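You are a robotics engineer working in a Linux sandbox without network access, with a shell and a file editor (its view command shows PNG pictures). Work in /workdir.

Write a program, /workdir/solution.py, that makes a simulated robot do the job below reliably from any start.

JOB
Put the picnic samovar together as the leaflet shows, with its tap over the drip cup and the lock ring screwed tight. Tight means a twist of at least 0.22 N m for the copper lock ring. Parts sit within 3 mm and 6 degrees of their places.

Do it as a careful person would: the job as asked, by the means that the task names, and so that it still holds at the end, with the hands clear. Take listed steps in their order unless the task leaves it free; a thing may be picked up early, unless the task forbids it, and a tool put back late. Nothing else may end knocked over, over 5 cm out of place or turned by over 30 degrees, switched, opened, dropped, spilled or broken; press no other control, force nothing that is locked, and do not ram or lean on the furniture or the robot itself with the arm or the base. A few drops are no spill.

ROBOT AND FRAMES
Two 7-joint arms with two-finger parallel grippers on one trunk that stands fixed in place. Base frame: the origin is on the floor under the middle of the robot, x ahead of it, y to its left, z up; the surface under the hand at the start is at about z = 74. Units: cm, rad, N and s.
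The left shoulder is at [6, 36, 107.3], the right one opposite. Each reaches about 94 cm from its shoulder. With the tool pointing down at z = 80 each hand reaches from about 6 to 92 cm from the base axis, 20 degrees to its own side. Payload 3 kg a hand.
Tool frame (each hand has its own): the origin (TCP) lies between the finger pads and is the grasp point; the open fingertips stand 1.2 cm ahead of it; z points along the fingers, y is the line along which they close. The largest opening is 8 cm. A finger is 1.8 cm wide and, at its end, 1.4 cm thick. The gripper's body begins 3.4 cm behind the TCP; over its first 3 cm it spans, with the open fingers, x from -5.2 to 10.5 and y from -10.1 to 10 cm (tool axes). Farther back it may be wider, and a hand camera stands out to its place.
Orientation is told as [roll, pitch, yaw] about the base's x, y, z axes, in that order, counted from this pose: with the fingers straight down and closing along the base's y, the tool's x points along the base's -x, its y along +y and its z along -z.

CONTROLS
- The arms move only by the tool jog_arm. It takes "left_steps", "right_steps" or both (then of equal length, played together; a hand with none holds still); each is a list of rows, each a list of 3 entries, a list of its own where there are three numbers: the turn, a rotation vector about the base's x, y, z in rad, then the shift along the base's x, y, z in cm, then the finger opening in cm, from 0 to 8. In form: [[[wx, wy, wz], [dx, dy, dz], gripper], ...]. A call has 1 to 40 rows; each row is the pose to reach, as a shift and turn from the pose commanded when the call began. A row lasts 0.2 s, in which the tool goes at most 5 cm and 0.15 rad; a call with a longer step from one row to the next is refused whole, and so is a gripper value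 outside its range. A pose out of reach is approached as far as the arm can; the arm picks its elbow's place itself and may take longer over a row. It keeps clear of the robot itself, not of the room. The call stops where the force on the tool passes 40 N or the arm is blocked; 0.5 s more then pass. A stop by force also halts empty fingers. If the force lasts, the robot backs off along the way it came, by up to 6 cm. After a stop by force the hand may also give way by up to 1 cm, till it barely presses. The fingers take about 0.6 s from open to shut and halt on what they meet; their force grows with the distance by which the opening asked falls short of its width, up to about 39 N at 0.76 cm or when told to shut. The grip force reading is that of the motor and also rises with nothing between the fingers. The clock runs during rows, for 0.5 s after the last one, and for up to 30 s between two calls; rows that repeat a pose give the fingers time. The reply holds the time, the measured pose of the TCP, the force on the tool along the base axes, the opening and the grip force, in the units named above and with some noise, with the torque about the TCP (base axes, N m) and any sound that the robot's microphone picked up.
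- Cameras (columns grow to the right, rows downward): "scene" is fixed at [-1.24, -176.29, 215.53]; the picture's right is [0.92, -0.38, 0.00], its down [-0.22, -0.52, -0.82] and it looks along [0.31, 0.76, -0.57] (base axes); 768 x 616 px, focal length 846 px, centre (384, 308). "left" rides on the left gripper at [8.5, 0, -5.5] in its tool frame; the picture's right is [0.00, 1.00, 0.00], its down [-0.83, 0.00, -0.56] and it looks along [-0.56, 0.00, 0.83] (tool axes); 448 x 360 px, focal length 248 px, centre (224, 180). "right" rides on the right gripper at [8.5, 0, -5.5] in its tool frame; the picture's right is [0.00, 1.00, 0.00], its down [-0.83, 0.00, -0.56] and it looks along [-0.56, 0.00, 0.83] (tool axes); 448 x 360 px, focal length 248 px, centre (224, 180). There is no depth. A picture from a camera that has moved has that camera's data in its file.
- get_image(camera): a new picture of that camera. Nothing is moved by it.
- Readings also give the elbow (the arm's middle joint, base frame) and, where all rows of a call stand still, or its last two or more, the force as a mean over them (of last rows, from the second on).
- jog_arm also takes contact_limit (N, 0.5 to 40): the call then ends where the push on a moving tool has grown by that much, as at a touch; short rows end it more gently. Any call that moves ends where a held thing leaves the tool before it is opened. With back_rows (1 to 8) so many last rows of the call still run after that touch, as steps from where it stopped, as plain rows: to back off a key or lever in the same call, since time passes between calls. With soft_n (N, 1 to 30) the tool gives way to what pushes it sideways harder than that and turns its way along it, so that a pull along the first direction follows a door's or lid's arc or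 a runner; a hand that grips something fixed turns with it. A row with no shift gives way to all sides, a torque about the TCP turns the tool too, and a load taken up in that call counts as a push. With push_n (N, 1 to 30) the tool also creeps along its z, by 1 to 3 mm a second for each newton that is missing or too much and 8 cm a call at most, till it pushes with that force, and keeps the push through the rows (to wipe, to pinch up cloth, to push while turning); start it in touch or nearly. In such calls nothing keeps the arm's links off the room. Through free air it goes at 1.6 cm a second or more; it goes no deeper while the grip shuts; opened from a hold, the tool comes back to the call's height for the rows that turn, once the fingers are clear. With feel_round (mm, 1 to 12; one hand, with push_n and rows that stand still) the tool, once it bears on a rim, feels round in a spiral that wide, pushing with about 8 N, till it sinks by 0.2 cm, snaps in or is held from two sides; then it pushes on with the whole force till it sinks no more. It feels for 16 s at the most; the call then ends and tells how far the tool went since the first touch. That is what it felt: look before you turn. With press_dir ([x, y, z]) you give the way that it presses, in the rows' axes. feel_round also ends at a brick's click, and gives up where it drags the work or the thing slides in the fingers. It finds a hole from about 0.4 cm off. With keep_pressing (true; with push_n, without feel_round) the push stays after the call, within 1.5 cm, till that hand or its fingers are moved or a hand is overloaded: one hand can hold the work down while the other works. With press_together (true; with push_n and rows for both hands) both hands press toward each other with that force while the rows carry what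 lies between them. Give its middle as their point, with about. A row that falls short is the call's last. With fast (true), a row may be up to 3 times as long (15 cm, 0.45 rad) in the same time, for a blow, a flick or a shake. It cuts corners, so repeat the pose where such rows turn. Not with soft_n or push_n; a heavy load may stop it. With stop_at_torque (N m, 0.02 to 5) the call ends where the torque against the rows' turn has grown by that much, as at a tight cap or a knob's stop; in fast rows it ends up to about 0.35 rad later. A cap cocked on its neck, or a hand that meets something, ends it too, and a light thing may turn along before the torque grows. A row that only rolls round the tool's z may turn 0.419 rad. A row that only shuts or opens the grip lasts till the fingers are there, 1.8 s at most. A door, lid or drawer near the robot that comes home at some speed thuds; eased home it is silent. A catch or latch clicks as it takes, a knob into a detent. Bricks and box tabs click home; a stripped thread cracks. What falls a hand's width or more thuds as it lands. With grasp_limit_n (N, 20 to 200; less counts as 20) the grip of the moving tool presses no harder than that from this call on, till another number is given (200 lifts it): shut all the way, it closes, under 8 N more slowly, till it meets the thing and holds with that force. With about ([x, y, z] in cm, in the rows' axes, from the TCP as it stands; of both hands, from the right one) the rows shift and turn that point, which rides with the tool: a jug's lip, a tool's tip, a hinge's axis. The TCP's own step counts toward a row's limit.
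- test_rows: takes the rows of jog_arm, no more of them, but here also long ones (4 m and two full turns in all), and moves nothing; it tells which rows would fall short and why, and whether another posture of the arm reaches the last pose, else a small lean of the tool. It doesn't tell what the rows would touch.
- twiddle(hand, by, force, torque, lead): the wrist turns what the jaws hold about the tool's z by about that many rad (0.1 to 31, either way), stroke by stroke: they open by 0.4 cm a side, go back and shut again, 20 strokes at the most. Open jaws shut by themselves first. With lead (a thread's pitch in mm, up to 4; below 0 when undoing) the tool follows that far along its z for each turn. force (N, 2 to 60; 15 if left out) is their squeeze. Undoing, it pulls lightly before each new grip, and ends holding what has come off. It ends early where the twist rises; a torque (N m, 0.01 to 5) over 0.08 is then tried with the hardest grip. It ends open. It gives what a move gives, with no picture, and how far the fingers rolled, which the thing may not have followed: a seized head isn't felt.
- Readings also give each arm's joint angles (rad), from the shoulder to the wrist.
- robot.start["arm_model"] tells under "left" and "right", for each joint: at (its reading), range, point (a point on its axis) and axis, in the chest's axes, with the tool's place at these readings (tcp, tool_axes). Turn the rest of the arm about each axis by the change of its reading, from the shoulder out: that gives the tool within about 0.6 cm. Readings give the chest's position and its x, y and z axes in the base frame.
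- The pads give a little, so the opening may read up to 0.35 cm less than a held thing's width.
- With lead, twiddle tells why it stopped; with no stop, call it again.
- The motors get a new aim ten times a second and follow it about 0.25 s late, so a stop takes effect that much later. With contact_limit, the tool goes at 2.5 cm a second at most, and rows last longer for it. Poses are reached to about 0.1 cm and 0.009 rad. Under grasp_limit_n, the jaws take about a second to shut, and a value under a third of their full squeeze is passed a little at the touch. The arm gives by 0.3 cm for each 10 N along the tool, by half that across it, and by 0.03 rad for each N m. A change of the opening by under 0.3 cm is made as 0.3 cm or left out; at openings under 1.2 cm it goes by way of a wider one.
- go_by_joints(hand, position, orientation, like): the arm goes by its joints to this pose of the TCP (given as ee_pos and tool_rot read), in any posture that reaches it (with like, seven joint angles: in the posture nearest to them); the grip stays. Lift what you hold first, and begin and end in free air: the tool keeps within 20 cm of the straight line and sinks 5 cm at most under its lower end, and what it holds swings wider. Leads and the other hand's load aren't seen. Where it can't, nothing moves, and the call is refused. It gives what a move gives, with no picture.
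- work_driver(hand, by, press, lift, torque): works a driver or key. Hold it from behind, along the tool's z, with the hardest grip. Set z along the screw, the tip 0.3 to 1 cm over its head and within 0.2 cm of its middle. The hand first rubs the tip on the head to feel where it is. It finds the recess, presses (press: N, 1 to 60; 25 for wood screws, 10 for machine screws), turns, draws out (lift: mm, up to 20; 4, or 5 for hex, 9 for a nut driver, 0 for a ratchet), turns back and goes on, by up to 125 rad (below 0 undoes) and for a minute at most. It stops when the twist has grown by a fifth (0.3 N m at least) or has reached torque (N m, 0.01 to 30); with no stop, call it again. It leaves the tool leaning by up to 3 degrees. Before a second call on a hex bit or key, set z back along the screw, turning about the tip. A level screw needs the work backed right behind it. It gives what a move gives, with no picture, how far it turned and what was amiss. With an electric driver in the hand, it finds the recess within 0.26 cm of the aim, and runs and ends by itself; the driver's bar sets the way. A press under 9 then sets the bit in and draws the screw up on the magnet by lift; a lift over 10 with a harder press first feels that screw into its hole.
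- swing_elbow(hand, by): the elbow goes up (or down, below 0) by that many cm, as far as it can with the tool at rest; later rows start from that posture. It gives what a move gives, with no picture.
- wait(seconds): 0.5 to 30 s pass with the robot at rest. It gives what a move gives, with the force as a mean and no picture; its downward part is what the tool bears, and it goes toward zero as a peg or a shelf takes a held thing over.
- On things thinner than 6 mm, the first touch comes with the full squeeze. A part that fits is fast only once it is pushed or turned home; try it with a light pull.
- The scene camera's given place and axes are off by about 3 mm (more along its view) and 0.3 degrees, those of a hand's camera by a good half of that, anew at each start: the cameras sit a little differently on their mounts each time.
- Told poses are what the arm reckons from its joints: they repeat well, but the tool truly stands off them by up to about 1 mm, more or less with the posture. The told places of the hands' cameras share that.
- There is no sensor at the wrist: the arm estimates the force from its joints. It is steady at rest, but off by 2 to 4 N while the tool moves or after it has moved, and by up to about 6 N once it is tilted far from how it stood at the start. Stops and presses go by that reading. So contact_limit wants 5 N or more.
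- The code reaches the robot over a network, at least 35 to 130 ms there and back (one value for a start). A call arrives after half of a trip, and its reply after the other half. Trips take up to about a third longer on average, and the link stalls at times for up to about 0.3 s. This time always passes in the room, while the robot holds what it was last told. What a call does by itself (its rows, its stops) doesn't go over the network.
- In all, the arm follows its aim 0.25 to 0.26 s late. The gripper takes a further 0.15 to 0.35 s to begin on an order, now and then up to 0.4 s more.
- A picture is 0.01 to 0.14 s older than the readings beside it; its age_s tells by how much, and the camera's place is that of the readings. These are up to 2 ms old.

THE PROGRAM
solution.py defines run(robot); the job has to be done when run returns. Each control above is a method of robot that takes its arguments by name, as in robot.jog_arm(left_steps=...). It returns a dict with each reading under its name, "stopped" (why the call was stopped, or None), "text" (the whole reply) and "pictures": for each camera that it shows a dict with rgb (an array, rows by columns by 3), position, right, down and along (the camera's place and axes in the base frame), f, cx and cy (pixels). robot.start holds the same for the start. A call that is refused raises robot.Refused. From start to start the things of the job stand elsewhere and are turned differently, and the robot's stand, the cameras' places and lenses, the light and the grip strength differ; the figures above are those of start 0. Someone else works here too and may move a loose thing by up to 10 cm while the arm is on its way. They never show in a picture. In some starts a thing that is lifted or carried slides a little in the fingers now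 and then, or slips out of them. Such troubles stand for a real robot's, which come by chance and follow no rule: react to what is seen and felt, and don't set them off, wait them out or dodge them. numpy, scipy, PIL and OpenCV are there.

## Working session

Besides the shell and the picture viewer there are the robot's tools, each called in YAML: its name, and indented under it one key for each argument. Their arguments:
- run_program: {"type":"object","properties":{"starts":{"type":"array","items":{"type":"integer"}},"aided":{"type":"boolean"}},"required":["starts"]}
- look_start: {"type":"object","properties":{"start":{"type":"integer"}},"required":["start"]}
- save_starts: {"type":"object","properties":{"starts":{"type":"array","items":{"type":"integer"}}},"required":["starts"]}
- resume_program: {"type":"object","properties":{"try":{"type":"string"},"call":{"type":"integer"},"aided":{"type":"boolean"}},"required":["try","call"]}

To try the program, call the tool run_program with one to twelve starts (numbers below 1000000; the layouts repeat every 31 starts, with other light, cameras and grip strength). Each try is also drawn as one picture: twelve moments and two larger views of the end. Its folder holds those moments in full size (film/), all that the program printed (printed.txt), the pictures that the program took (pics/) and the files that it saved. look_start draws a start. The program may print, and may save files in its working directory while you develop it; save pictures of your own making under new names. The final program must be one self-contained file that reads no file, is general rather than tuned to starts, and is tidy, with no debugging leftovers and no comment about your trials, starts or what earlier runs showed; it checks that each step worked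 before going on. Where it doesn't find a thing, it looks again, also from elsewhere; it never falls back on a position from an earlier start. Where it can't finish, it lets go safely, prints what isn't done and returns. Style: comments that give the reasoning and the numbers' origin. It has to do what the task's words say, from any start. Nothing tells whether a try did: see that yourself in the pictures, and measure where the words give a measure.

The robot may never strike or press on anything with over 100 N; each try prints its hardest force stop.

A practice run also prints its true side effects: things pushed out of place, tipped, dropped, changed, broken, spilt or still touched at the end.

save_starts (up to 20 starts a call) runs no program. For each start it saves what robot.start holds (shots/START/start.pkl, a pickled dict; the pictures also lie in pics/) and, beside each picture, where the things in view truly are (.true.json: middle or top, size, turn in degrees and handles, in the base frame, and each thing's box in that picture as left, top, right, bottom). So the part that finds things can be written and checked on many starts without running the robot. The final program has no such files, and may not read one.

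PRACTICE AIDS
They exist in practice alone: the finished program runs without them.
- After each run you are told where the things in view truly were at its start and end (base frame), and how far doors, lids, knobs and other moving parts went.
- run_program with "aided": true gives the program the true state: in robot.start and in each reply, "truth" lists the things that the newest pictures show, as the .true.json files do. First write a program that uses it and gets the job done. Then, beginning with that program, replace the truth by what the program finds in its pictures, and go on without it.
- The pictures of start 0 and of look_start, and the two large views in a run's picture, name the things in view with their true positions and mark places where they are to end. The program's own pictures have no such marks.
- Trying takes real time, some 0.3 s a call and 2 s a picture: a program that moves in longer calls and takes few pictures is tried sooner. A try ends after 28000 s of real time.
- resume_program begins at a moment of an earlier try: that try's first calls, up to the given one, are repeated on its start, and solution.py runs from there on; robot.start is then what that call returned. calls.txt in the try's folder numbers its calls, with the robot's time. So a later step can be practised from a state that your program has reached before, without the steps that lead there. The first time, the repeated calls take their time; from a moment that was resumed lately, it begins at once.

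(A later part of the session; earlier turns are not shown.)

run_program:
  starts: [51,52,53,54,55,56,57,58,59,60]
  aided: true

```text
start 51: the program ran to its end; ended at 1411 s after 649 calls; force stops 0; side effects: none; picture: runs/062_start51/film.png
truly, at the start (base frame, cm): samovar foot middle [77.9, 0.9, 77.0], turned -121.0 degrees; ash drawer middle [63.5, -26.5, 75.6], turned -91.0 degrees; samovar tank middle [76.8, 35.6, 82.5], turned -83.0 degrees; iron grate middle [74.2, 22.7, 76.0], turned -83.0 degrees; samovar ring lid middle [81.9, -37.3, 75.9], turned -91.0 degrees; tap key middle [65.3, 21.7, 77.2], turned -83.0 degrees; brass drip cup middle [63.9, 28.6, 75.9], turned -83.0 degrees; samovar crown middle [71.9, -39.2, 76.1], turned -91.0 degrees; blue china cover middle [63.4, -38.6, 76.1], turned -91.0 degrees; blue china pot middle [76.5, -25.0, 77.5], turned -91.0 degrees; copper lock ring middle [62.6, 37.0, 75.2], turned -83.0 degrees; china teapot tray middle [73.5, -31.2, 74.7], turned -91.0 degrees; samovar tank tray middle [74.2, 31.3, 74.9], turned -83.0 degrees
truly, at the end (base frame, cm): samovar foot middle [71.6, 1.6, 77.0], turned -106.0 degrees; ash drawer middle [75.0, -1.7, 75.4], turned -106.0 degrees; samovar tank middle [88.1, 13.0, 82.6], turned -45.0 degrees; iron grate middle [75.8, 0.4, 80.0], turned 172.0 degrees; samovar ring lid middle [81.9, -37.3, 75.9], turned -91.0 degrees; brass drip cup middle [65.2, 3.5, 75.7], turned -81.0 degrees; samovar crown middle [71.9, -39.2, 76.1], turned -91.0 degrees; blue china cover middle [63.4, -38.6, 76.1], turned -91.0 degrees; blue china pot middle [76.5, -25.0, 77.5], turned -91.0 degrees; copper lock ring middle [62.6, 37.0, 75.2], turned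 -83.0 degrees; china teapot tray middle [73.5, -31.2, 74.7], turned -91.0 degrees; samovar tank tray middle [74.2, 31.3, 74.9], turned -83.0 degrees
the grate is not where it was
DROP hover 3.5 step 3.0 d 4.4 -> tilt 0 off [4. 9.]
DROP hover 1.3 step 1.2 d 3.9 -> tilt 81 off [14. 15.]
neither hand can take the tank where it 
neither hand can take the tank where it 
neither hand can take the tank where it 
neither hand can take the tank where it 
neither hand can take the tank where it 
Not done: placing the tank, placing the key, placing the lid, placing the ring, tightening the lock ring, placing the crown, placing the pot, placing the cover (neither hand can take the tank where it lies)
calls 649 time 1411.3 pictures 120

start 52: the program ran to its end; ended at 949 s after 431 calls; force stops 0; side effects: none; picture: runs/062_start52/film.png
truly, at the start (base frame, cm): samovar foot middle [81.0, -1.5, 77.0], turned -96.0 degrees; ash drawer middle [63.2, -28.0, 75.6], turned -86.0 degrees; samovar tank middle [76.5, 35.5, 82.5], turned -91.0 degrees; iron grate middle [72.2, 23.1, 76.0], turned -91.0 degrees; samovar ring lid middle [82.3, -37.4, 75.9], turned -86.0 degrees; tap key middle [63.2, 23.2, 77.2], turned -91.0 degrees; brass drip cup middle [62.8, 30.2, 75.9], turned -91.0 degrees; samovar crown middle [72.5, -40.0, 76.1], turned -86.0 degrees; blue china cover middle [64.0, -40.0, 76.1], turned -86.0 degrees; blue china pot middle [76.1, -25.6, 77.5], turned -86.0 degrees; copper lock ring middle [62.6, 38.7, 75.2], turned -91.0 degrees; samovar tank tray middle [73.3, 31.6, 74.9], turned -91.0 degrees; china teapot tray middle [73.5, -31.9, 74.7], turned -86.0 degrees
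truly, at the end (base frame, cm): samovar foot middle [70.5, 1.9, 77.0], turned -102.0 degrees; ash drawer middle [74.1, -1.1, 75.4], turned -102.0 degrees; samovar tank middle [89.3, 13.1, 82.5], turned -36.0 degrees; iron grate middle [74.7, 0.9, 80.0], turned -133.0 degrees; samovar ring lid middle [82.3, -37.4, 75.9], turned -86.0 degrees; brass drip cup middle [64.0, 3.2, 75.7], turned -162.0 degrees; samovar crown middle [72.5, -40.0, 76.1], turned -86.0 degrees; blue china cover middle [64.0, -40.0, 76.1], turned -86.0 degrees; blue china pot middle [76.1, -25.6, 77.5], turned -86.0 degrees; copper lock ring middle [62.6, 38.7, 75.2], turned -91.0 degrees; samovar tank tray middle [73.3, 31.6, 74.9], turned -91.0 degrees; china teapot tray middle [73.5, -31.9, 74.7], turned -86.0 degrees
DROP hover 1.3 step 1.2 d 3.2 -> tilt 79 off [16. 15.]
neither hand can take the tank where it 
neither hand can take the tank where it 
neither hand can take the tank where it 
neither hand can take the tank where it 
neither hand can take the tank where it 
Not done: placing the tank, placing the key, placing the lid, placing the ring, tightening the lock ring, placing the crown, placing the pot, placing the cover (neither hand can take the tank where it lies)
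calls 431 time 949.2 pictures 85

start 53: the program ran to its end; ended at 2057 s after 763 calls; force stops 0; side effects: none; picture: runs/062_start53/film.png
truly, at the start (base frame, cm): samovar foot middle [78.8, -2.9, 77.0], turned -106.0 degrees; ash drawer middle [63.9, -28.5, 75.6], turned -92.0 degrees; samovar tank middle [76.5, 33.2, 82.5], turned -83.0 degrees; iron grate middle [73.8, 20.3, 76.0], turned -83.0 degrees; samovar ring lid middle [82.1, -39.6, 75.9], turned -92.0 degrees; tap key middle [64.9, 19.2, 77.2], turned -83.0 degrees; brass drip cup middle [63.6, 26.1, 75.9], turned -83.0 degrees; samovar crown middle [72.0, -41.3, 76.1], turned -92.0 degrees; blue china cover middle [63.5, -40.5, 76.1], turned -92.0 degrees; blue china pot middle [77.0, -27.2, 77.5], turned -92.0 degrees; copper lock ring middle [62.3, 34.6, 75.2], turned -83.0 degrees; samovar tank tray middle [73.9, 28.8, 74.9], turned -83.0 degrees; china teapot tray middle [73.8, -33.4, 74.7], turned -92.0 degrees
truly, at the end (base frame, cm): samovar foot middle [71.5, 1.6, 77.0], turned -106.0 degrees; ash drawer middle [74.9, -1.7, 75.4], turned -106.0 degrees; samovar tank middle [58.4, -1.3, 77.9], turned -51.0 degrees; iron grate middle [75.7, 0.3, 80.0], turned -157.0 degrees; samovar ring lid middle [82.1, -39.6, 75.9], turned -92.0 degrees; samovar crown middle [72.0, -41.3, 76.1], turned -92.0 degrees; blue china cover middle [63.5, -40.5, 76.1], turned -92.0 degrees; blue china pot middle [77.0, -27.2, 77.5], turned -92.0 degrees; copper lock ring middle [62.3, 34.6, 75.2], turned -83.0 degrees; china teapot tray middle [73.8, -33.4, 74.7], turned -92.0 degrees; samovar tank tray middle [73.9, 28.8, 74.9], turned -83.0 degrees
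the grate is not where it was
DROP hover 1.3 step 1.2 d -0.1 -> tilt 140 off [-15.   0.]
the tank is nowhere to be seen
the tank is nowhere to be seen
the tank is nowhere to be seen
the tank is nowhere to be seen
the tank is nowhere to be seen
Not done: placing the tank, placing the key, placing the lid, placing the ring, tightening the lock ring, placing the crown, placing the pot, placing the cover (the tank is nowhere to be seen)
calls 763 time 2057.3 pictures 187

start 54: the program ran to its end; ended at 2702 s after 4167 calls; force stops 0; side effects: none; picture: runs/062_start54/film.png
truly, at the start (base frame, cm): samovar foot middle [78.8, -7.0, 77.0], turned -69.0 degrees; ash drawer middle [63.7, -39.7, 75.6], turned -84.0 degrees; samovar tank middle [78.0, 25.2, 82.5], turned -93.0 degrees; iron grate middle [73.3, 12.9, 76.0], turned -93.0 degrees; samovar ring lid middle [83.2, -48.1, 75.9], turned -84.0 degrees; tap key middle [64.3, 13.3, 77.2], turned -93.0 degrees; brass drip cup middle [64.1, 20.3, 75.9], turned -93.0 degrees; samovar crown middle [73.5, -51.2, 76.1], turned -84.0 degrees; blue china cover middle [65.0, -51.7, 76.1], turned -84.0 degrees; blue china pot middle [76.4, -36.6, 77.5], turned -84.0 degrees; copper lock ring middle [64.2, 28.8, 75.2], turned -93.0 degrees; samovar tank tray middle [74.7, 21.3, 74.9], turned -93.0 degrees; china teapot tray middle [74.1, -43.1, 74.7], turned -84.0 degrees
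truly, at the end (base frame, cm): samovar foot middle [71.3, -3.7, 77.0], turned -76.0 degrees; ash drawer middle [75.9, -4.8, 75.4], turned -76.0 degrees; samovar tank middle [87.5, -3.0, 82.5], turned -92.0 degrees; iron grate middle [75.5, -2.7, 80.0], turned -138.0 degrees; samovar ring lid middle [83.2, -48.1, 75.9], turned -84.0 degrees; tap key middle [64.3, 13.3, 77.2], turned -93.0 degrees; brass drip cup middle [64.9, -5.3, 75.7], turned -168.0 degrees; samovar crown middle [73.5, -51.2, 76.1], turned -84.0 degrees; blue china cover middle [65.0, -51.7, 76.1], turned -84.0 degrees; blue china pot middle [76.4, -36.6, 77.5], turned -84.0 degrees; copper lock ring middle [64.2, 28.8, 75.2], turned -93.0 degrees; china teapot tray middle [74.1, -43.1, 74.7], turned -84.0 degrees
DROP hover 3.5 step 3.0 d 7.0 -> tilt 9 off [2. 9.]
the tank is not to be seen in its seat
neither hand can take the tank where it 
neither hand can take the tank where it 
neither hand can take the tank where it 
neither hand can take the tank where it 
Not done: placing the tank, placing the key, placing the lid, placing the ring, tightening the lock ring, placing the crown, placing the pot, placing the cover (neither hand can take the tank where it lies)
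calls 4167 time 2701.8 pictures 101

start 55: the program ran to its end; ended at 1715 s after 831 calls; force stops 0; side effects: none; picture: runs/062_start55/film.png
truly, at the start (base frame, cm): samovar foot middle [74.5, -3.1, 77.0], turned -85.0 degrees; ash drawer middle [64.3, -25.6, 75.6], turned -80.0 degrees; samovar tank middle [76.7, 35.6, 82.5], turned -90.0 degrees; iron grate middle [72.5, 23.1, 76.0], turned -90.0 degrees; samovar ring lid middle [84.4, -32.7, 75.9], turned -80.0 degrees; tap key middle [63.5, 23.2, 77.2], turned -90.0 degrees; brass drip cup middle [63.0, 30.2, 75.9], turned -90.0 degrees; samovar crown middle [74.9, -36.4, 76.1], turned -80.0 degrees; blue china cover middle [66.5, -37.5, 76.1], turned -80.0 degrees; blue china pot middle [76.8, -21.6, 77.5], turned -80.0 degrees; copper lock ring middle [62.8, 38.7, 75.2], turned -90.0 degrees; china teapot tray middle [74.9, -28.3, 74.7], turned -80.0 degrees; samovar tank tray middle [73.6, 31.6, 74.9], turned -90.0 degrees
truly, at the end (base frame, cm): samovar foot middle [68.6, 3.8, 77.0], turned -98.0 degrees; ash drawer middle [72.5, 1.0, 75.4], turned -98.0 degrees; samovar tank middle [93.5, 11.7, 82.2], turned -64.0 degrees; iron grate middle [72.9, 3.1, 80.0], turned -129.0 degrees; samovar ring lid middle [84.4, -32.7, 75.9], turned -80.0 degrees; tap key middle [63.5, 23.2, 77.2], turned -90.0 degrees; brass drip cup middle [62.0, 4.6, 75.7], turned -158.0 degrees; samovar crown middle [74.9, -36.4, 76.1], turned -80.0 degrees; blue china cover middle [66.5, -37.5, 76.1], turned -80.0 degrees; blue china pot middle [76.8, -21.6, 77.5], turned -80.0 degrees; copper lock ring middle [62.8, 38.7, 75.2], turned -90.0 degrees; samovar tank tray middle [73.6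, 31.6, 74.9], turned -90.0 degrees; china teapot tray middle [74.9, -28.3, 74.7], turned -80.0 degrees
DROP hover 1.3 step 1.2 d 7.6 -> tilt 56 off [ 3. 13.]
DROP hover 3.5 step 3.0 d 5.0 -> tilt 87 off [23. 10.]
the tank is nowhere to be seen
the tank is nowhere to be seen
neither hand can take the tank where it 
neither hand can take the tank where it 
neither hand can take the tank where it 
Not done: placing the tank, placing the key, placing the lid, placing the ring, tightening the lock ring, placing the crown, placing the pot, placing the cover (neither hand can take the tank where it lies)
calls 831 time 1715.3 pictures 149

start 56: the program ran to its end; ended at 1686 s after 742 calls; force stops 0; side effects: none; picture: runs/062_start56/film.png
truly, at the start (base frame, cm): samovar foot middle [80.8, 1.8, 77.0], turned -79.0 degrees; ash drawer middle [66.0, -27.1, 75.6], turned -99.0 degrees; samovar tank middle [77.5, 30.4, 82.5], turned -87.0 degrees; iron grate middle [74.1, 17.7, 76.0], turned -87.0 degrees; samovar ring lid middle [82.6, -40.5, 75.9], turned -99.0 degrees; tap key middle [65.1, 17.2, 77.2], turned -87.0 degrees; brass drip cup middle [64.2, 24.1, 75.9], turned -87.0 degrees; samovar crown middle [72.4, -40.9, 76.1], turned -99.0 degrees; blue china cover middle [64.1, -39.0, 76.1], turned -99.0 degrees; blue china pot middle [79.1, -27.6, 77.5], turned -99.0 degrees; copper lock ring middle [63.4, 32.6, 75.2], turned -87.0 degrees; samovar tank tray middle [74.6, 26.2, 74.9], turned -87.0 degrees; china teapot tray middle [75.2, -33.2, 74.7], turned -99.0 degrees
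truly, at the end (base frame, cm): samovar foot middle [71.8, 1.7, 77.0], turned -100.0 degrees; ash drawer middle [75.5, -1.2, 75.4], turned -101.0 degrees; samovar tank middle [73.2, 1.4, 87.1], turned -100.0 degrees; samovar ring lid middle [82.6, -40.5, 75.9], turned -99.0 degrees; tap key middle [65.1, 17.2, 77.2], turned -87.0 degrees; brass drip cup middle [65.3, 2.8, 75.7], turned -82.0 degrees; samovar crown middle [72.4, -40.9, 76.1], turned -99.0 degrees; blue china cover middle [64.1, -39.0, 76.1], turned -99.0 degrees; blue china pot middle [79.1, -27.6, 77.5], turned -99.0 degrees; copper lock ring middle [63.4, 32.7, 75.2], turned -87.0 degrees; samovar tank tray middle [74.6, 26.3, 74.9], turned -87.0 degrees; china teapot tray middle [75.2, -33.2, 74.7], turned -99.0 degrees
the drawer is not where it was
DROP hover 3.5 step 3.0 d 3.1 -> tilt 58 off [ 1. 10.]
DROP hover 1.3 step 1.2 d 2.7 -> tilt 57 off [ 5. 11.]
DROP hover 3.5 step 3.0 d 7.3 -> tilt 7 off [4. 9.]
DROP hover 1.3 step 1.2 d 5.8 -> tilt 58 off [ 1. 10.]
calls 742 time 1685.7 pictures 174

start 57: the program ran to its end; ended at 1731 s after 738 calls; force stops 0; side effects: none; picture: runs/062_start57/film.png
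truly, at the start (base frame, cm): samovar foot middle [74.3, -0.6, 77.0], turned -75.0 degrees; ash drawer middle [64.0, -22.0, 75.6], turned -91.0 degrees; samovar tank middle [76.2, 37.4, 82.5], turned -87.0 degrees; iron grate middle [72.8, 24.7, 76.0], turned -87.0 degrees; samovar ring lid middle [82.3, -32.9, 75.9], turned -91.0 degrees; tap key middle [63.8, 24.2, 77.2], turned -87.0 degrees; brass drip cup middle [62.9, 31.1, 75.9], turned -87.0 degrees; samovar crown middle [72.3, -34.7, 76.1], turned -91.0 degrees; blue china cover middle [63.8, -34.1, 76.1], turned -91.0 degrees; blue china pot middle [77.0, -20.6, 77.5], turned -91.0 degrees; copper lock ring middle [62.1, 39.6, 75.2], turned -87.0 degrees; china teapot tray middle [73.9, -26.7, 74.7], turned -91.0 degrees; samovar tank tray middle [73.3, 33.2, 74.9], turned -87.0 degrees
truly, at the end (base frame, cm): samovar foot middle [69.5, 4.9, 77.0], turned -100.0 degrees; ash drawer middle [73.4, 2.0, 75.4], turned -100.0 degrees; samovar tank middle [71.0, 4.7, 87.1], turned -100.0 degrees; samovar ring lid middle [82.3, -32.9, 75.9], turned -91.0 degrees; tap key middle [63.8, 24.2, 77.2], turned -87.0 degrees; brass drip cup middle [63.0, 6.0, 75.7], turned -82.0 degrees; samovar crown middle [72.3, -34.7, 76.1], turned -91.0 degrees; blue china cover middle [63.8, -34.1, 76.1], turned -91.0 degrees; blue china pot middle [77.0, -20.6, 77.5], turned -91.0 degrees; copper lock ring middle [62.1, 39.7, 75.2], turned -87.0 degrees; samovar tank tray middle [73.3, 33.3, 74.9], turned -87.0 degrees; china teapot tray middle [73.9, -26.7, 74.7], turned -91.0 degrees
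DROP hover 1.3 step 1.2 d 4.6 -> tilt 56 off [ 3. 12.]
DROP hover 3.5 step 3.0 d 4.0 -> tilt 56 off [ 2. 13.]
DROP hover 1.3 step 1.2 d 7.5 -> tilt 56 off [ 3. 13.]
DROP hover 3.5 step 3.0 d -0.3 -> tilt 0 off [1. 2.]
calls 738 time 1730.7 pictures 178

start 58: the program ran to its end; ended at 1508 s after 605 calls; force stops 0; side effects: none; picture: runs/062_start58/film.png
truly, at the start (base frame, cm): samovar foot middle [72.4, -12.1, 77.0], turned -72.0 degrees; ash drawer middle [65.7, -37.8, 75.6], turned -92.0 degrees; samovar tank middle [77.3, 23.5, 82.5], turned -83.0 degrees; iron grate middle [74.7, 10.6, 76.0], turned -83.0 degrees; samovar ring lid middle [83.9, -48.9, 75.9], turned -92.0 degrees; tap key middle [65.8, 9.5, 77.2], turned -83.0 degrees; brass drip cup middle [64.4, 16.4, 75.9], turned -83.0 degrees; samovar crown middle [73.9, -50.6, 76.1], turned -92.0 degrees; blue china cover middle [65.4, -49.9, 76.1], turned -92.0 degrees; blue china pot middle [78.8, -36.6, 77.5], turned -92.0 degrees; copper lock ring middle [63.1, 24.8, 75.2], turned -83.0 degrees; samovar tank tray middle [74.7, 19.2, 74.9], turned -83.0 degrees; china teapot tray middle [75.6, -42.7, 74.7], turned -92.0 degrees
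truly, at the end (base frame, cm): samovar foot middle [67.8, -7.9, 77.0], turned -85.0 degrees; ash drawer middle [72.1, -9.7, 75.4], turned -86.0 degrees; samovar tank middle [88.1, -16.4, 79.9], turned 36.0 degrees; iron grate middle [71.9, -7.6, 80.0], turned -138.0 degrees; samovar ring lid middle [83.9, -48.9, 75.9], turned -92.0 degrees; tap key middle [65.8, 9.5, 77.2], turned -83.0 degrees; brass drip cup middle [61.2, -8.5, 75.7], turned -90.0 degrees; samovar crown middle [73.9, -50.6, 76.1], turned -92.0 degrees; blue china cover middle [65.4, -49.9, 76.1], turned -92.0 degrees; blue china pot middle [78.8, -36.6, 77.5], turned -92.0 degrees; copper lock ring middle [63.1, 24.8, 75.2], turned -83.0 degrees; china teapot tray middle [75.6, -42.7, 74.7], turned -92.0 degrees
DROP hover 1.3 step 1.2 d 8.3 -> tilt 0 off [5. 9.]
DROP hover 3.5 step 3.0 d 2.9 -> tilt 60 off [14. -7.]
the tank is nowhere to be seen
neither hand can take the tank where it 
neither hand can take the tank where it 
neither hand can take the tank where it 
neither hand can take the tank where it 
Not done: placing the tank, placing the key, placing the lid, placing the ring, tightening the lock ring, placing the crown, placing the pot, placing the cover (neither hand can take the tank where it lies)
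calls 605 time 1508.3 pictures 125

start 59: the program ran to its end; ended at 1644 s after 764 calls; force stops 1, the hardest at 40 N; side effects: none; picture: runs/062_start59/film.png
truly, at the start (base frame, cm): samovar foot middle [78.8, -9.4, 77.0], turned -92.0 degrees; ash drawer middle [62.4, -29.5, 75.6], turned -90.0 degrees; samovar tank middle [77.4, 33.0, 82.5], turned -85.0 degrees; iron grate middle [74.5, 20.1, 76.0], turned -85.0 degrees; samovar ring lid middle [80.9, -39.9, 75.9], turned -90.0 degrees; tap key middle [65.5, 19.3, 77.2], turned -85.0 degrees; brass drip cup middle [64.4, 26.2, 75.9], turned -85.0 degrees; samovar crown middle [71.0, -41.9, 76.1], turned -90.0 degrees; blue china cover middle [62.5, -41.5, 76.1], turned -90.0 degrees; blue china pot middle [75.3, -27.7, 77.5], turned -90.0 degrees; copper lock ring middle [63.3, 34.6, 75.2], turned -85.0 degrees; china teapot tray middle [72.4, -33.9, 74.7], turned -90.0 degrees; samovar tank tray middle [74.7, 28.7, 74.9], turned -85.0 degrees
truly, at the end (base frame, cm): samovar foot middle [68.3, -1.7, 77.0], turned -97.0 degrees; ash drawer middle [72.2, -4.3, 75.4], turned -97.0 degrees; samovar tank middle [69.8, -1.9, 87.1], turned -97.0 degrees; samovar ring lid middle [80.9, -39.9, 75.9], turned -90.0 degrees; tap key middle [65.5, 19.6, 77.2], turned -86.0 degrees; brass drip cup middle [61.7, -1.0, 75.7], turned -91.0 degrees; samovar crown middle [71.0, -41.9, 76.1], turned -90.0 degrees; blue china cover middle [62.5, -41.5, 76.1], turned -90.0 degrees; blue china pot middle [75.3, -27.7, 77.5], turned -90.0 degrees; copper lock ring middle [63.2, 34.9, 75.2], turned -84.0 degrees; china teapot tray middle [72.4, -33.9, 74.7], turned -90.0 degrees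; samovar tank tray middle [74.6, 29.0, 74.9], turned -85.0 degrees
DROP hover 3.5 step 3.0 d 4.0 -> tilt 56 off [ 3. 15.]
DROP hover 1.3 step 1.2 d 6.5 -> tilt 56 off [ 3. 15.]
DROP hover 3.5 step 3.0 d 4.4 -> tilt 56 off [ 4. 15.]
DROP hover 1.3 step 1.2 d 6.6 -> tilt 60 off [ 4. 10.]
calls 764 time 1643.5 pictures 172

start 60: the program did not end by itself; ended at 951 s after 490 calls; force stops 0; side effects: none; picture: runs/062_start60/film.png
truly, at the start (base frame, cm): samovar foot middle [74.1, -5.0, 77.0], turned -112.0 degrees; ash drawer middle [66.4, -33.7, 75.6], turned -92.0 degrees; samovar tank middle [77.4, 28.5, 82.5], turned -79.0 degrees; iron grate middle [75.7, 15.4, 76.0], turned -79.0 degrees; samovar ring lid middle [84.4, -45.0, 75.9], turned -92.0 degrees; tap key middle [66.8, 13.8, 77.2], turned -79.0 degrees; brass drip cup middle [65.1, 20.6, 75.9], turned -79.0 degrees; samovar crown middle [74.3, -46.6, 76.1], turned -92.0 degrees; blue china cover middle [65.8, -45.7, 76.1], turned -92.0 degrees; blue china pot middle [79.4, -32.6, 77.5], turned -92.0 degrees; copper lock ring middle [63.2, 28.9, 75.2], turned -79.0 degrees; samovar tank tray middle [75.1, 24.0, 74.9], turned -79.0 degrees
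truly, at the end (base frame, cm): samovar foot middle [69.6, -2.6, 77.0], turned -105.0 degrees; ash drawer middle [73.2, -5.9, 75.4], turned -105.0 degrees; samovar tank middle [90.4, 1.9, 82.4], turned -65.0 degrees; iron grate middle [73.7, -3.8, 80.0], turned -138.0 degrees; samovar ring lid middle [84.4, -45.0, 75.9], turned -92.0 degrees; tap key middle [66.9, 13.8, 77.2], turned -79.0 degrees; brass drip cup middle [63.2, -1.0, 75.7], turned -170.0 degrees; samovar crown middle [74.3, -46.6, 76.1], turned -92.0 degrees; blue china cover middle [65.8, -45.7, 76.1], turned -92.0 degrees; blue china pot middle [79.4, -32.6, 77.5], turned -92.0 degrees; copper lock ring middle [63.2, 28.9, 75.2], turned -79.0 degrees; samovar tank tray middle [75.1, 24.0, 74.9], turned -79.0 degrees; samovar leaflet middle [108.1, -8.2, 87.3], turned -96.0 degrees; china teapot tray middle [76.2, -38.7, 74.7], turned -92.0 degrees
DROP hover 3.5 step 3.0 d 5.1 -> tilt 56 off [ 4. 12.]
the cover is not where it was
DROP hover 1.3 step 1.2 d 1.9 -> tilt 87 off [19.  7.]
```

```bash
cd /workdir && cp dev/solution_v1_10of11.py solution.py && md5sum solution.py && wc -l solution.py && tail -30 runs/062_start60/log.txt | cut -c1-200; ls runs/062_start60; tail -5 runs/062_start60/calls.txt | cut -c1-200
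```

```text
1ff398f69b6e336e2d8260f7763cb461  solution.py
2147 solution.py
[471   916]   jog_ r 19  [71.11, -2.98, 107.02] [-0.002, -0.003, -1.106] F [-2.4, 0.0, 1.8] w 8.01 0.1  
[472   917]   jog_ r 2  [71.08, -3.09, 107.03] [-0.002, -0.003, -1.103] F [-2.6, 0.2, 2.2] w 8.01 0.1  
[473   917]   look 107 right
[474   920]   jog_ r 10  [71.08, -3.11, 106.94] [0.004, -0.002, 0.003] F [-1.4, -1.0, 0.7] w 8.01 0.0  
[475   921]   jog_ r 2  [71.01, -2.99, 106.98] [-0.005, 0.001, 0.003] F [-2.0, -1.6, 1.4] w 8.01 0.0  
[476   921]   look 108 right
[477   924]   jog_ r 10  [71.16, -3.1, 106.95] [0.004, 0.005, 1.098] F [-1.2, -1.5, 1.1] w 8.01 0.1  
[478   925]   jog_ r 2  [71.02, -3.11, 106.96] [0.0, 0.002, 1.101] F [-2.5, -1.6, 1.4] w 8.01 0.1  
[479   925]   look 109 right
[479   925]     fit tank [107, 108, 109] s0.25 sup 0.11 sh 1.00 n2967 [73.34 -4.23 79.15] h-15.0 t1.0 d[-0.51 -0.44 -0.05] ERR [-19.66  -7.35   6.35] h-40.0 tt87
[479   925]     fit tank [107, 108, 109] s0.25 sup 0.14 sh 1.00 n2098 [63.89 -2.28 80.48] h56.1 t44.1 d[-0.13 -0.1   0.08] ERR [-29.11  -5.39   7.68] h31.1 tt87
[479   925]     fit tank [107, 108, 109] s0.25 sup 0.14 sh 1.00 n1999 [70.6  -8.65 82.97] h64.1 t81.7 d[-0.25 -0.14 -0.24] ERR [-22.4  -11.77  10.17] h39.1 tt87
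[479   925]     fit tank [107, 108, 109] s0.25 sup 0.13 sh 1.00 n1961 [74.15  0.01 83.34] h82.5 t73.0 d[-0.06  0.04  0.13] ERR [-18.85  -3.1   10.54] h57.5 tt87
[479   925]     fit tank [107, 108, 109] s0.25 sup 0.13 sh 1.00 n2295 [65.3  -1.34 79.57] h-151.5 t29.9 d[-0.09 -0.11 -0.21] ERR [-27.71  -4.46   6.77] h-176.5 tt87
[479   925]     fit tank [107, 108, 109] s0.25 sup 0.15 sh 1.00 n1785 [74.1  -5.39 84.16] h-99.4 t76.3 d[-0.12 -0.1   0.06] ERR [-18.9   -8.5   11.36] h-124.4 tt87
[479   925]     fit tank [107, 108, 109] s0.25 sup 0.13 sh 1.00 n2178 [64.44 -3.28 79.92] h131.4 t36.3 d[ 0.14  0.17 -0.15] ERR [-28.56  -6.39   7.12] h106.4 tt87
[479   925]     fit tank [107, 108, 109] s0.25 sup 0.15 sh 1.00 n2129 [64.02 -2.96 79.88] h-73.5 t39.0 d[ 0.29 -0.03 -0.15] ERR [-28.98  -6.07   7.08] h-98.5 tt87
[479   925]     fit tank [107, 108, 109] s0.25 sup 0.12 sh 1.00 n1640 [62.53 -1.18 87.83] h-178.1 t121.3 d[ 0.07  0.24 -0.3 ] ERR [-30.47  -4.29  15.03] h156.9 tt87
[480   938]   jog_ r 12  [45.95, -39.96, 105.01] [0.003, -0.003, 0.0] F [-3.5, -0.2, 2.5] w 8.01 0.1  
[481   939]   jog_ r 2  [46.05, -40.01, 105.04] [0.0, -0.003, 0.0] F [-3.4, -0.3, 2.5] w 8.01 0.1  
[482   942]   jog_ l 13  [79.21, 6.52, 98.42] [-0.003, 0.004, -1.108] F [-0.7, -0.9, 0.4] w 8.01 0.1  
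[483   943]   jog_ l 2  [79.28, 6.68, 98.44] [-0.004, 0.002, -1.098] F [0.5, -1.1, -0.5] w 8.01 0.1  
[484   943]   look 110 left
[485   946]   jog_ l 10  [79.32, 6.48, 98.37] [0.002, -0.003, 0.002] F [-1.5, -1.7, 1.0] w 8.01 0.1  
[486   947]   jog_ l 2  [79.32, 6.5, 98.35] [0.005, 0.005, -0.002] F [-1.7, -1.7, 1.3] w 8.01 0.1  
[487   947]   look 111 left
[488   950]   jog_ l 10  [79.23, 6.53, 98.4] [-0.002, 0.0, 1.105] F [-0.1, -1.2, -0.4] w 8.01 0.1  
[489   951]   jog_ l 2  [79.24, 6.58, 98.43] [-0.002, 0.0, 1.101] F [-0.2, -1.5, -1.1] w 8.01 0.1  
[490   951]   look 112 left
[490   951]     fit tank [110, 111, 112] s0.25 sup 0.12 sh 1.00 n2737 [92.33  2.36 70.55] h0.7 t0.9 d[-0.44  0.09 -0.06] ERR [-0.67 -0.76 -2.25] h-24.3 tt87
calls.txt
film
film.png
log.txt
pics
printed.txt
solution.py
486 947.0 s jog_arm
487 947.1 s get_image
488 949.8 s jog_arm
489 950.8 s jog_arm
490 950.9 s get_image
```

```bash
cd /workdir && wc -l src/* && sed -n 1,140p solution.py
```

```text
    27 src/a_head.py
   306 src/b_geom.py
   122 src/c_parts.py
   382 src/d_sight.py
   131 src/e_arm.py
   486 src/f_table.py
   693 src/g_job.py
  2147 total
"""Puts the picnic samovar together as its leaflet shows, and screws the lock ring tight.

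The leaflet's steps: 1 foot, 2 drip cup and ash drawer, 3 grate, 4 tank with its tap over the cup,
5 tap key with its bow across the tap, 6 lid, 7 lock ring, 8 crown, 9 pot, 10 cover.

Each part has a small solid model. The cameras give no depth, so a part's pose is found by laying its
model's edges on the edges in a hand camera's pictures. The same models give the clearances by which
arm, grasp and way are chosen. A part is measured from afar, from over it, between the open fingers,
in the hand, and at last in its seat, to which it is lowered by touch. One hand turns the ring while
the other keeps the tank from turning along.

Whatever is not seen or felt as expected raises a Mishap. The hands are then freed, the table is
surveyed anew, and the first open step is tried again.

Units are cm, rad and N. Poses are 4 x 4 matrices, in the base frame unless told otherwise.
"""
import collections
import contextlib
import copy
import functools
import itertools

import cv2
import numpy as np
from scipy.ndimage import gaussian_filter
from scipy.spatial.transform import Rotation

# ---------------------------------------------------------------- frames

UP = np.array([0.0, 0.0, 1.0])
TOOL_DOWN = np.diag([-1.0, 1.0, -1.0])  # tool axes at roll = pitch = yaw = 0


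def frame(at=(0, 0, 0), axes=np.eye(3)):
    """A pose as a 4 x 4 matrix."""
    pose = np.eye(4)
    pose[:3, :3], pose[:3, 3] = axes, at
    return pose


def turn(vector):
    return Rotation.from_rotvec(vector).as_matrix()


def turn_vector(axes):
    return Rotation.from_matrix(axes).as_rotvec()


def upright(x, y, z, heading=0.0):
    return frame((x, y, z), turn(UP * heading))


def tool_at(at, yaw=0.0, pitch=0.0, roll=0.0):
    """A pose of the tool; a pitch below zero points the fingers ahead, away from the camera."""
    return frame(at, Rotation.from_euler("xyz", [roll, pitch, yaw]).as_matrix() @ TOOL_DOWN)


def shifted(pose, by):
    """The pose moved along the base axes."""
    return frame(pose[:3, 3] + by, pose[:3, :3])


def at_height(pose, z):
    return shifted(pose, UP * (z - pose[2, 3]))


def carry(pose, points):
    return np.asarray(points, float) @ pose[:3, :3].T + pose[:3, 3]


def inverse(pose):
    return frame(-pose[:3, 3] @ pose[:3, :3], pose[:3, :3].T)


def heading_of(pose):
    return np.arctan2(pose[1, 0] - pose[0, 1], pose[0, 0] + pose[1, 1])


def tilt_of(pose):
    return np.arccos(np.clip(pose[2, 2], -1, 1))


def lean_of(tool):
    return np.pi - tilt_of(tool)


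def wrap(angle):
    return (angle + np.pi) % (2 * np.pi) - np.pi


def thinned(count, most):
    return np.linspace(0, count - 1, min(count, most)).astype(int)


def unit(vectors):
    return vectors / np.maximum(np.linalg.norm(vectors, axis=-1, keepdims=True), 1e-9)


# ---------------------------------------------------------------- solids

class Solid:
    """A flat outline, spun round z (as radius, height) or, with span, pulled along z.

    It tells the distance to its surface, for clearances and for what hides what, and the
    edges that it shows to a camera.
    """
    CELL = 0.025    # cm a cell of the distance table, a tenth of the thinnest wall
    BORDER = 1.0    # cm of table round the outline
    SPACING = 0.25  # cm between edge points, some four pixels in a close view
    CREASE = 0.5    # rad: a flatter corner shows as an edge only in profile

    def __init__(self, outline, span=None, pose=np.eye(4), colour=None):
        corners = np.array(outline, float)
        ahead = np.roll(corners, -1, 0)
        if (corners[:, 0] * ahead[:, 1] - corners[:, 1] * ahead[:, 0]).sum() < 0:
            corners = corners[::-1]
        self.corners, self.span, self.pose, self.colour = corners, span, pose, colour
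        self.sides = np.roll(corners, -1, 0) - corners
        self.normals = unit(self.sides[:, ::-1] * [1, -1])
        self.sharp = (self.normals * np.roll(self.normals, 1, 0)).sum(1) < np.cos(self.CREASE)
        low, high = corners.min(0), corners.max(0)
        if span is None:
            self.box = np.array([[-high[0], -high[0], low[1]], [high[0], high[0], high[1]]])
        else:
            self.box = np.array([[*low, span[0]], [*high, span[1]]])
        self.origin = low - self.BORDER
        self.table = None

    def _make_table(self):
        size = np.ceil((self.corners.max(0) + self.BORDER - self.origin) / self.CELL).astype(int)
        outlines = [self.corners]
        if self.span is None:  # with its mirror image, so that the axis is no surface
            outlines.append(self.corners * [-1, 1])
        inside = np.zeros(size[::-1], np.uint8)
        for outline in outlines:
            cv2.fillPoly(inside, [np.int32((outline - self.origin) / self.CELL * 16)], 1, shift=4)
        self.table = self.CELL * (cv2.distanceTransform(1 - inside, cv2.DIST_L2, 5)
                                  - cv2.distanceTransform(inside, cv2.DIST_L2, 5)).T

    def _distance(self, local):
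```

```bash
cd /workdir && tail -20 runs/062_start60/printed.txt | cut -c1-250; ls -la --time-style=full-iso runs/062_start60 | head; ls -la --time-style=full-iso runs/062_start5*/log.txt; grep -n "Mishap\|MISHAP\|mishap" runs/062_start60/log.txt | cut -c1-160 | head -20
```

```text
DROP hover 3.5 step 3.0 d 5.1 -> tilt 56 off [ 4. 12.]
the cover is not where it was
DROP hover 1.3 step 1.2 d 1.9 -> tilt 87 off [19.  7.]
total 1916
drwxr-xr-x   4 agent agent    4096 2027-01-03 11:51:55.997696044 +0000 .
drwxr-xr-x 189 agent agent    4096 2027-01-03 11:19:20.381783869 +0000 ..
-rw-r--r--   1 agent agent    9967 1970-01-01 00:00:00.000000000 +0000 calls.txt
drwxr-xr-x   2 agent agent    4096 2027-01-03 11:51:51.413696250 +0000 film
-rw-r--r--   1 agent agent 1683918 1970-01-01 00:00:00.000000000 +0000 film.png
-rw-r--r--   1 agent agent   97648 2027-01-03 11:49:28.221702680 +0000 log.txt
drwxr-xr-x   2 agent agent   12288 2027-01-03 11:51:31.725697134 +0000 pics
-rw-r--r--   1 agent agent     140 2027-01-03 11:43:32.045718676 +0000 printed.txt
-rw-r--r--   1 agent agent  126981 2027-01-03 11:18:35.656888315 +0000 solution.py
-rw-r--r-- 1 agent agent 125838 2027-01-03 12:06:20.377657226 +0000 runs/062_start51/log.txt
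-rw-r--r-- 1 agent agent  88258 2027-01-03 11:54:57.609687888 +0000 runs/062_start52/log.txt
-rw-r--r-- 1 agent agent 159388 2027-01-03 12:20:03.333620268 +0000 runs/062_start53/log.txt
-rw-r--r-- 1 agent agent 461077 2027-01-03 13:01:51.489507629 +0000 runs/062_start54/log.txt
-rw-r--r-- 1 agent agent 151064 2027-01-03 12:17:58.857625858 +0000 runs/062_start55/log.txt
-rw-r--r-- 1 agent agent 139703 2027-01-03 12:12:14.101641340 +0000 runs/062_start56/log.txt
-rw-r--r-- 1 agent agent 139507 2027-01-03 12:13:46.057637211 +0000 runs/062_start57/log.txt
-rw-r--r-- 1 agent agent 118772 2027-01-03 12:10:33.085645877 +0000 runs/062_start58/log.txt
-rw-r--r-- 1 agent agent 150161 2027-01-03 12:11:10.217644209 +0000 runs/062_start59/log.txt
359:[157   297] MISHAP in put the tank slipped out of the fingers
562:[269   527] MISHAP in grasp the cover is not where it was
563:[269   527] MISHAP in shift the cover is not where it was
564:[269   527] MISHAP in stand_up the cover is not where it was
856:[420   790] MISHAP in put the tank slipped out of the fingers
```

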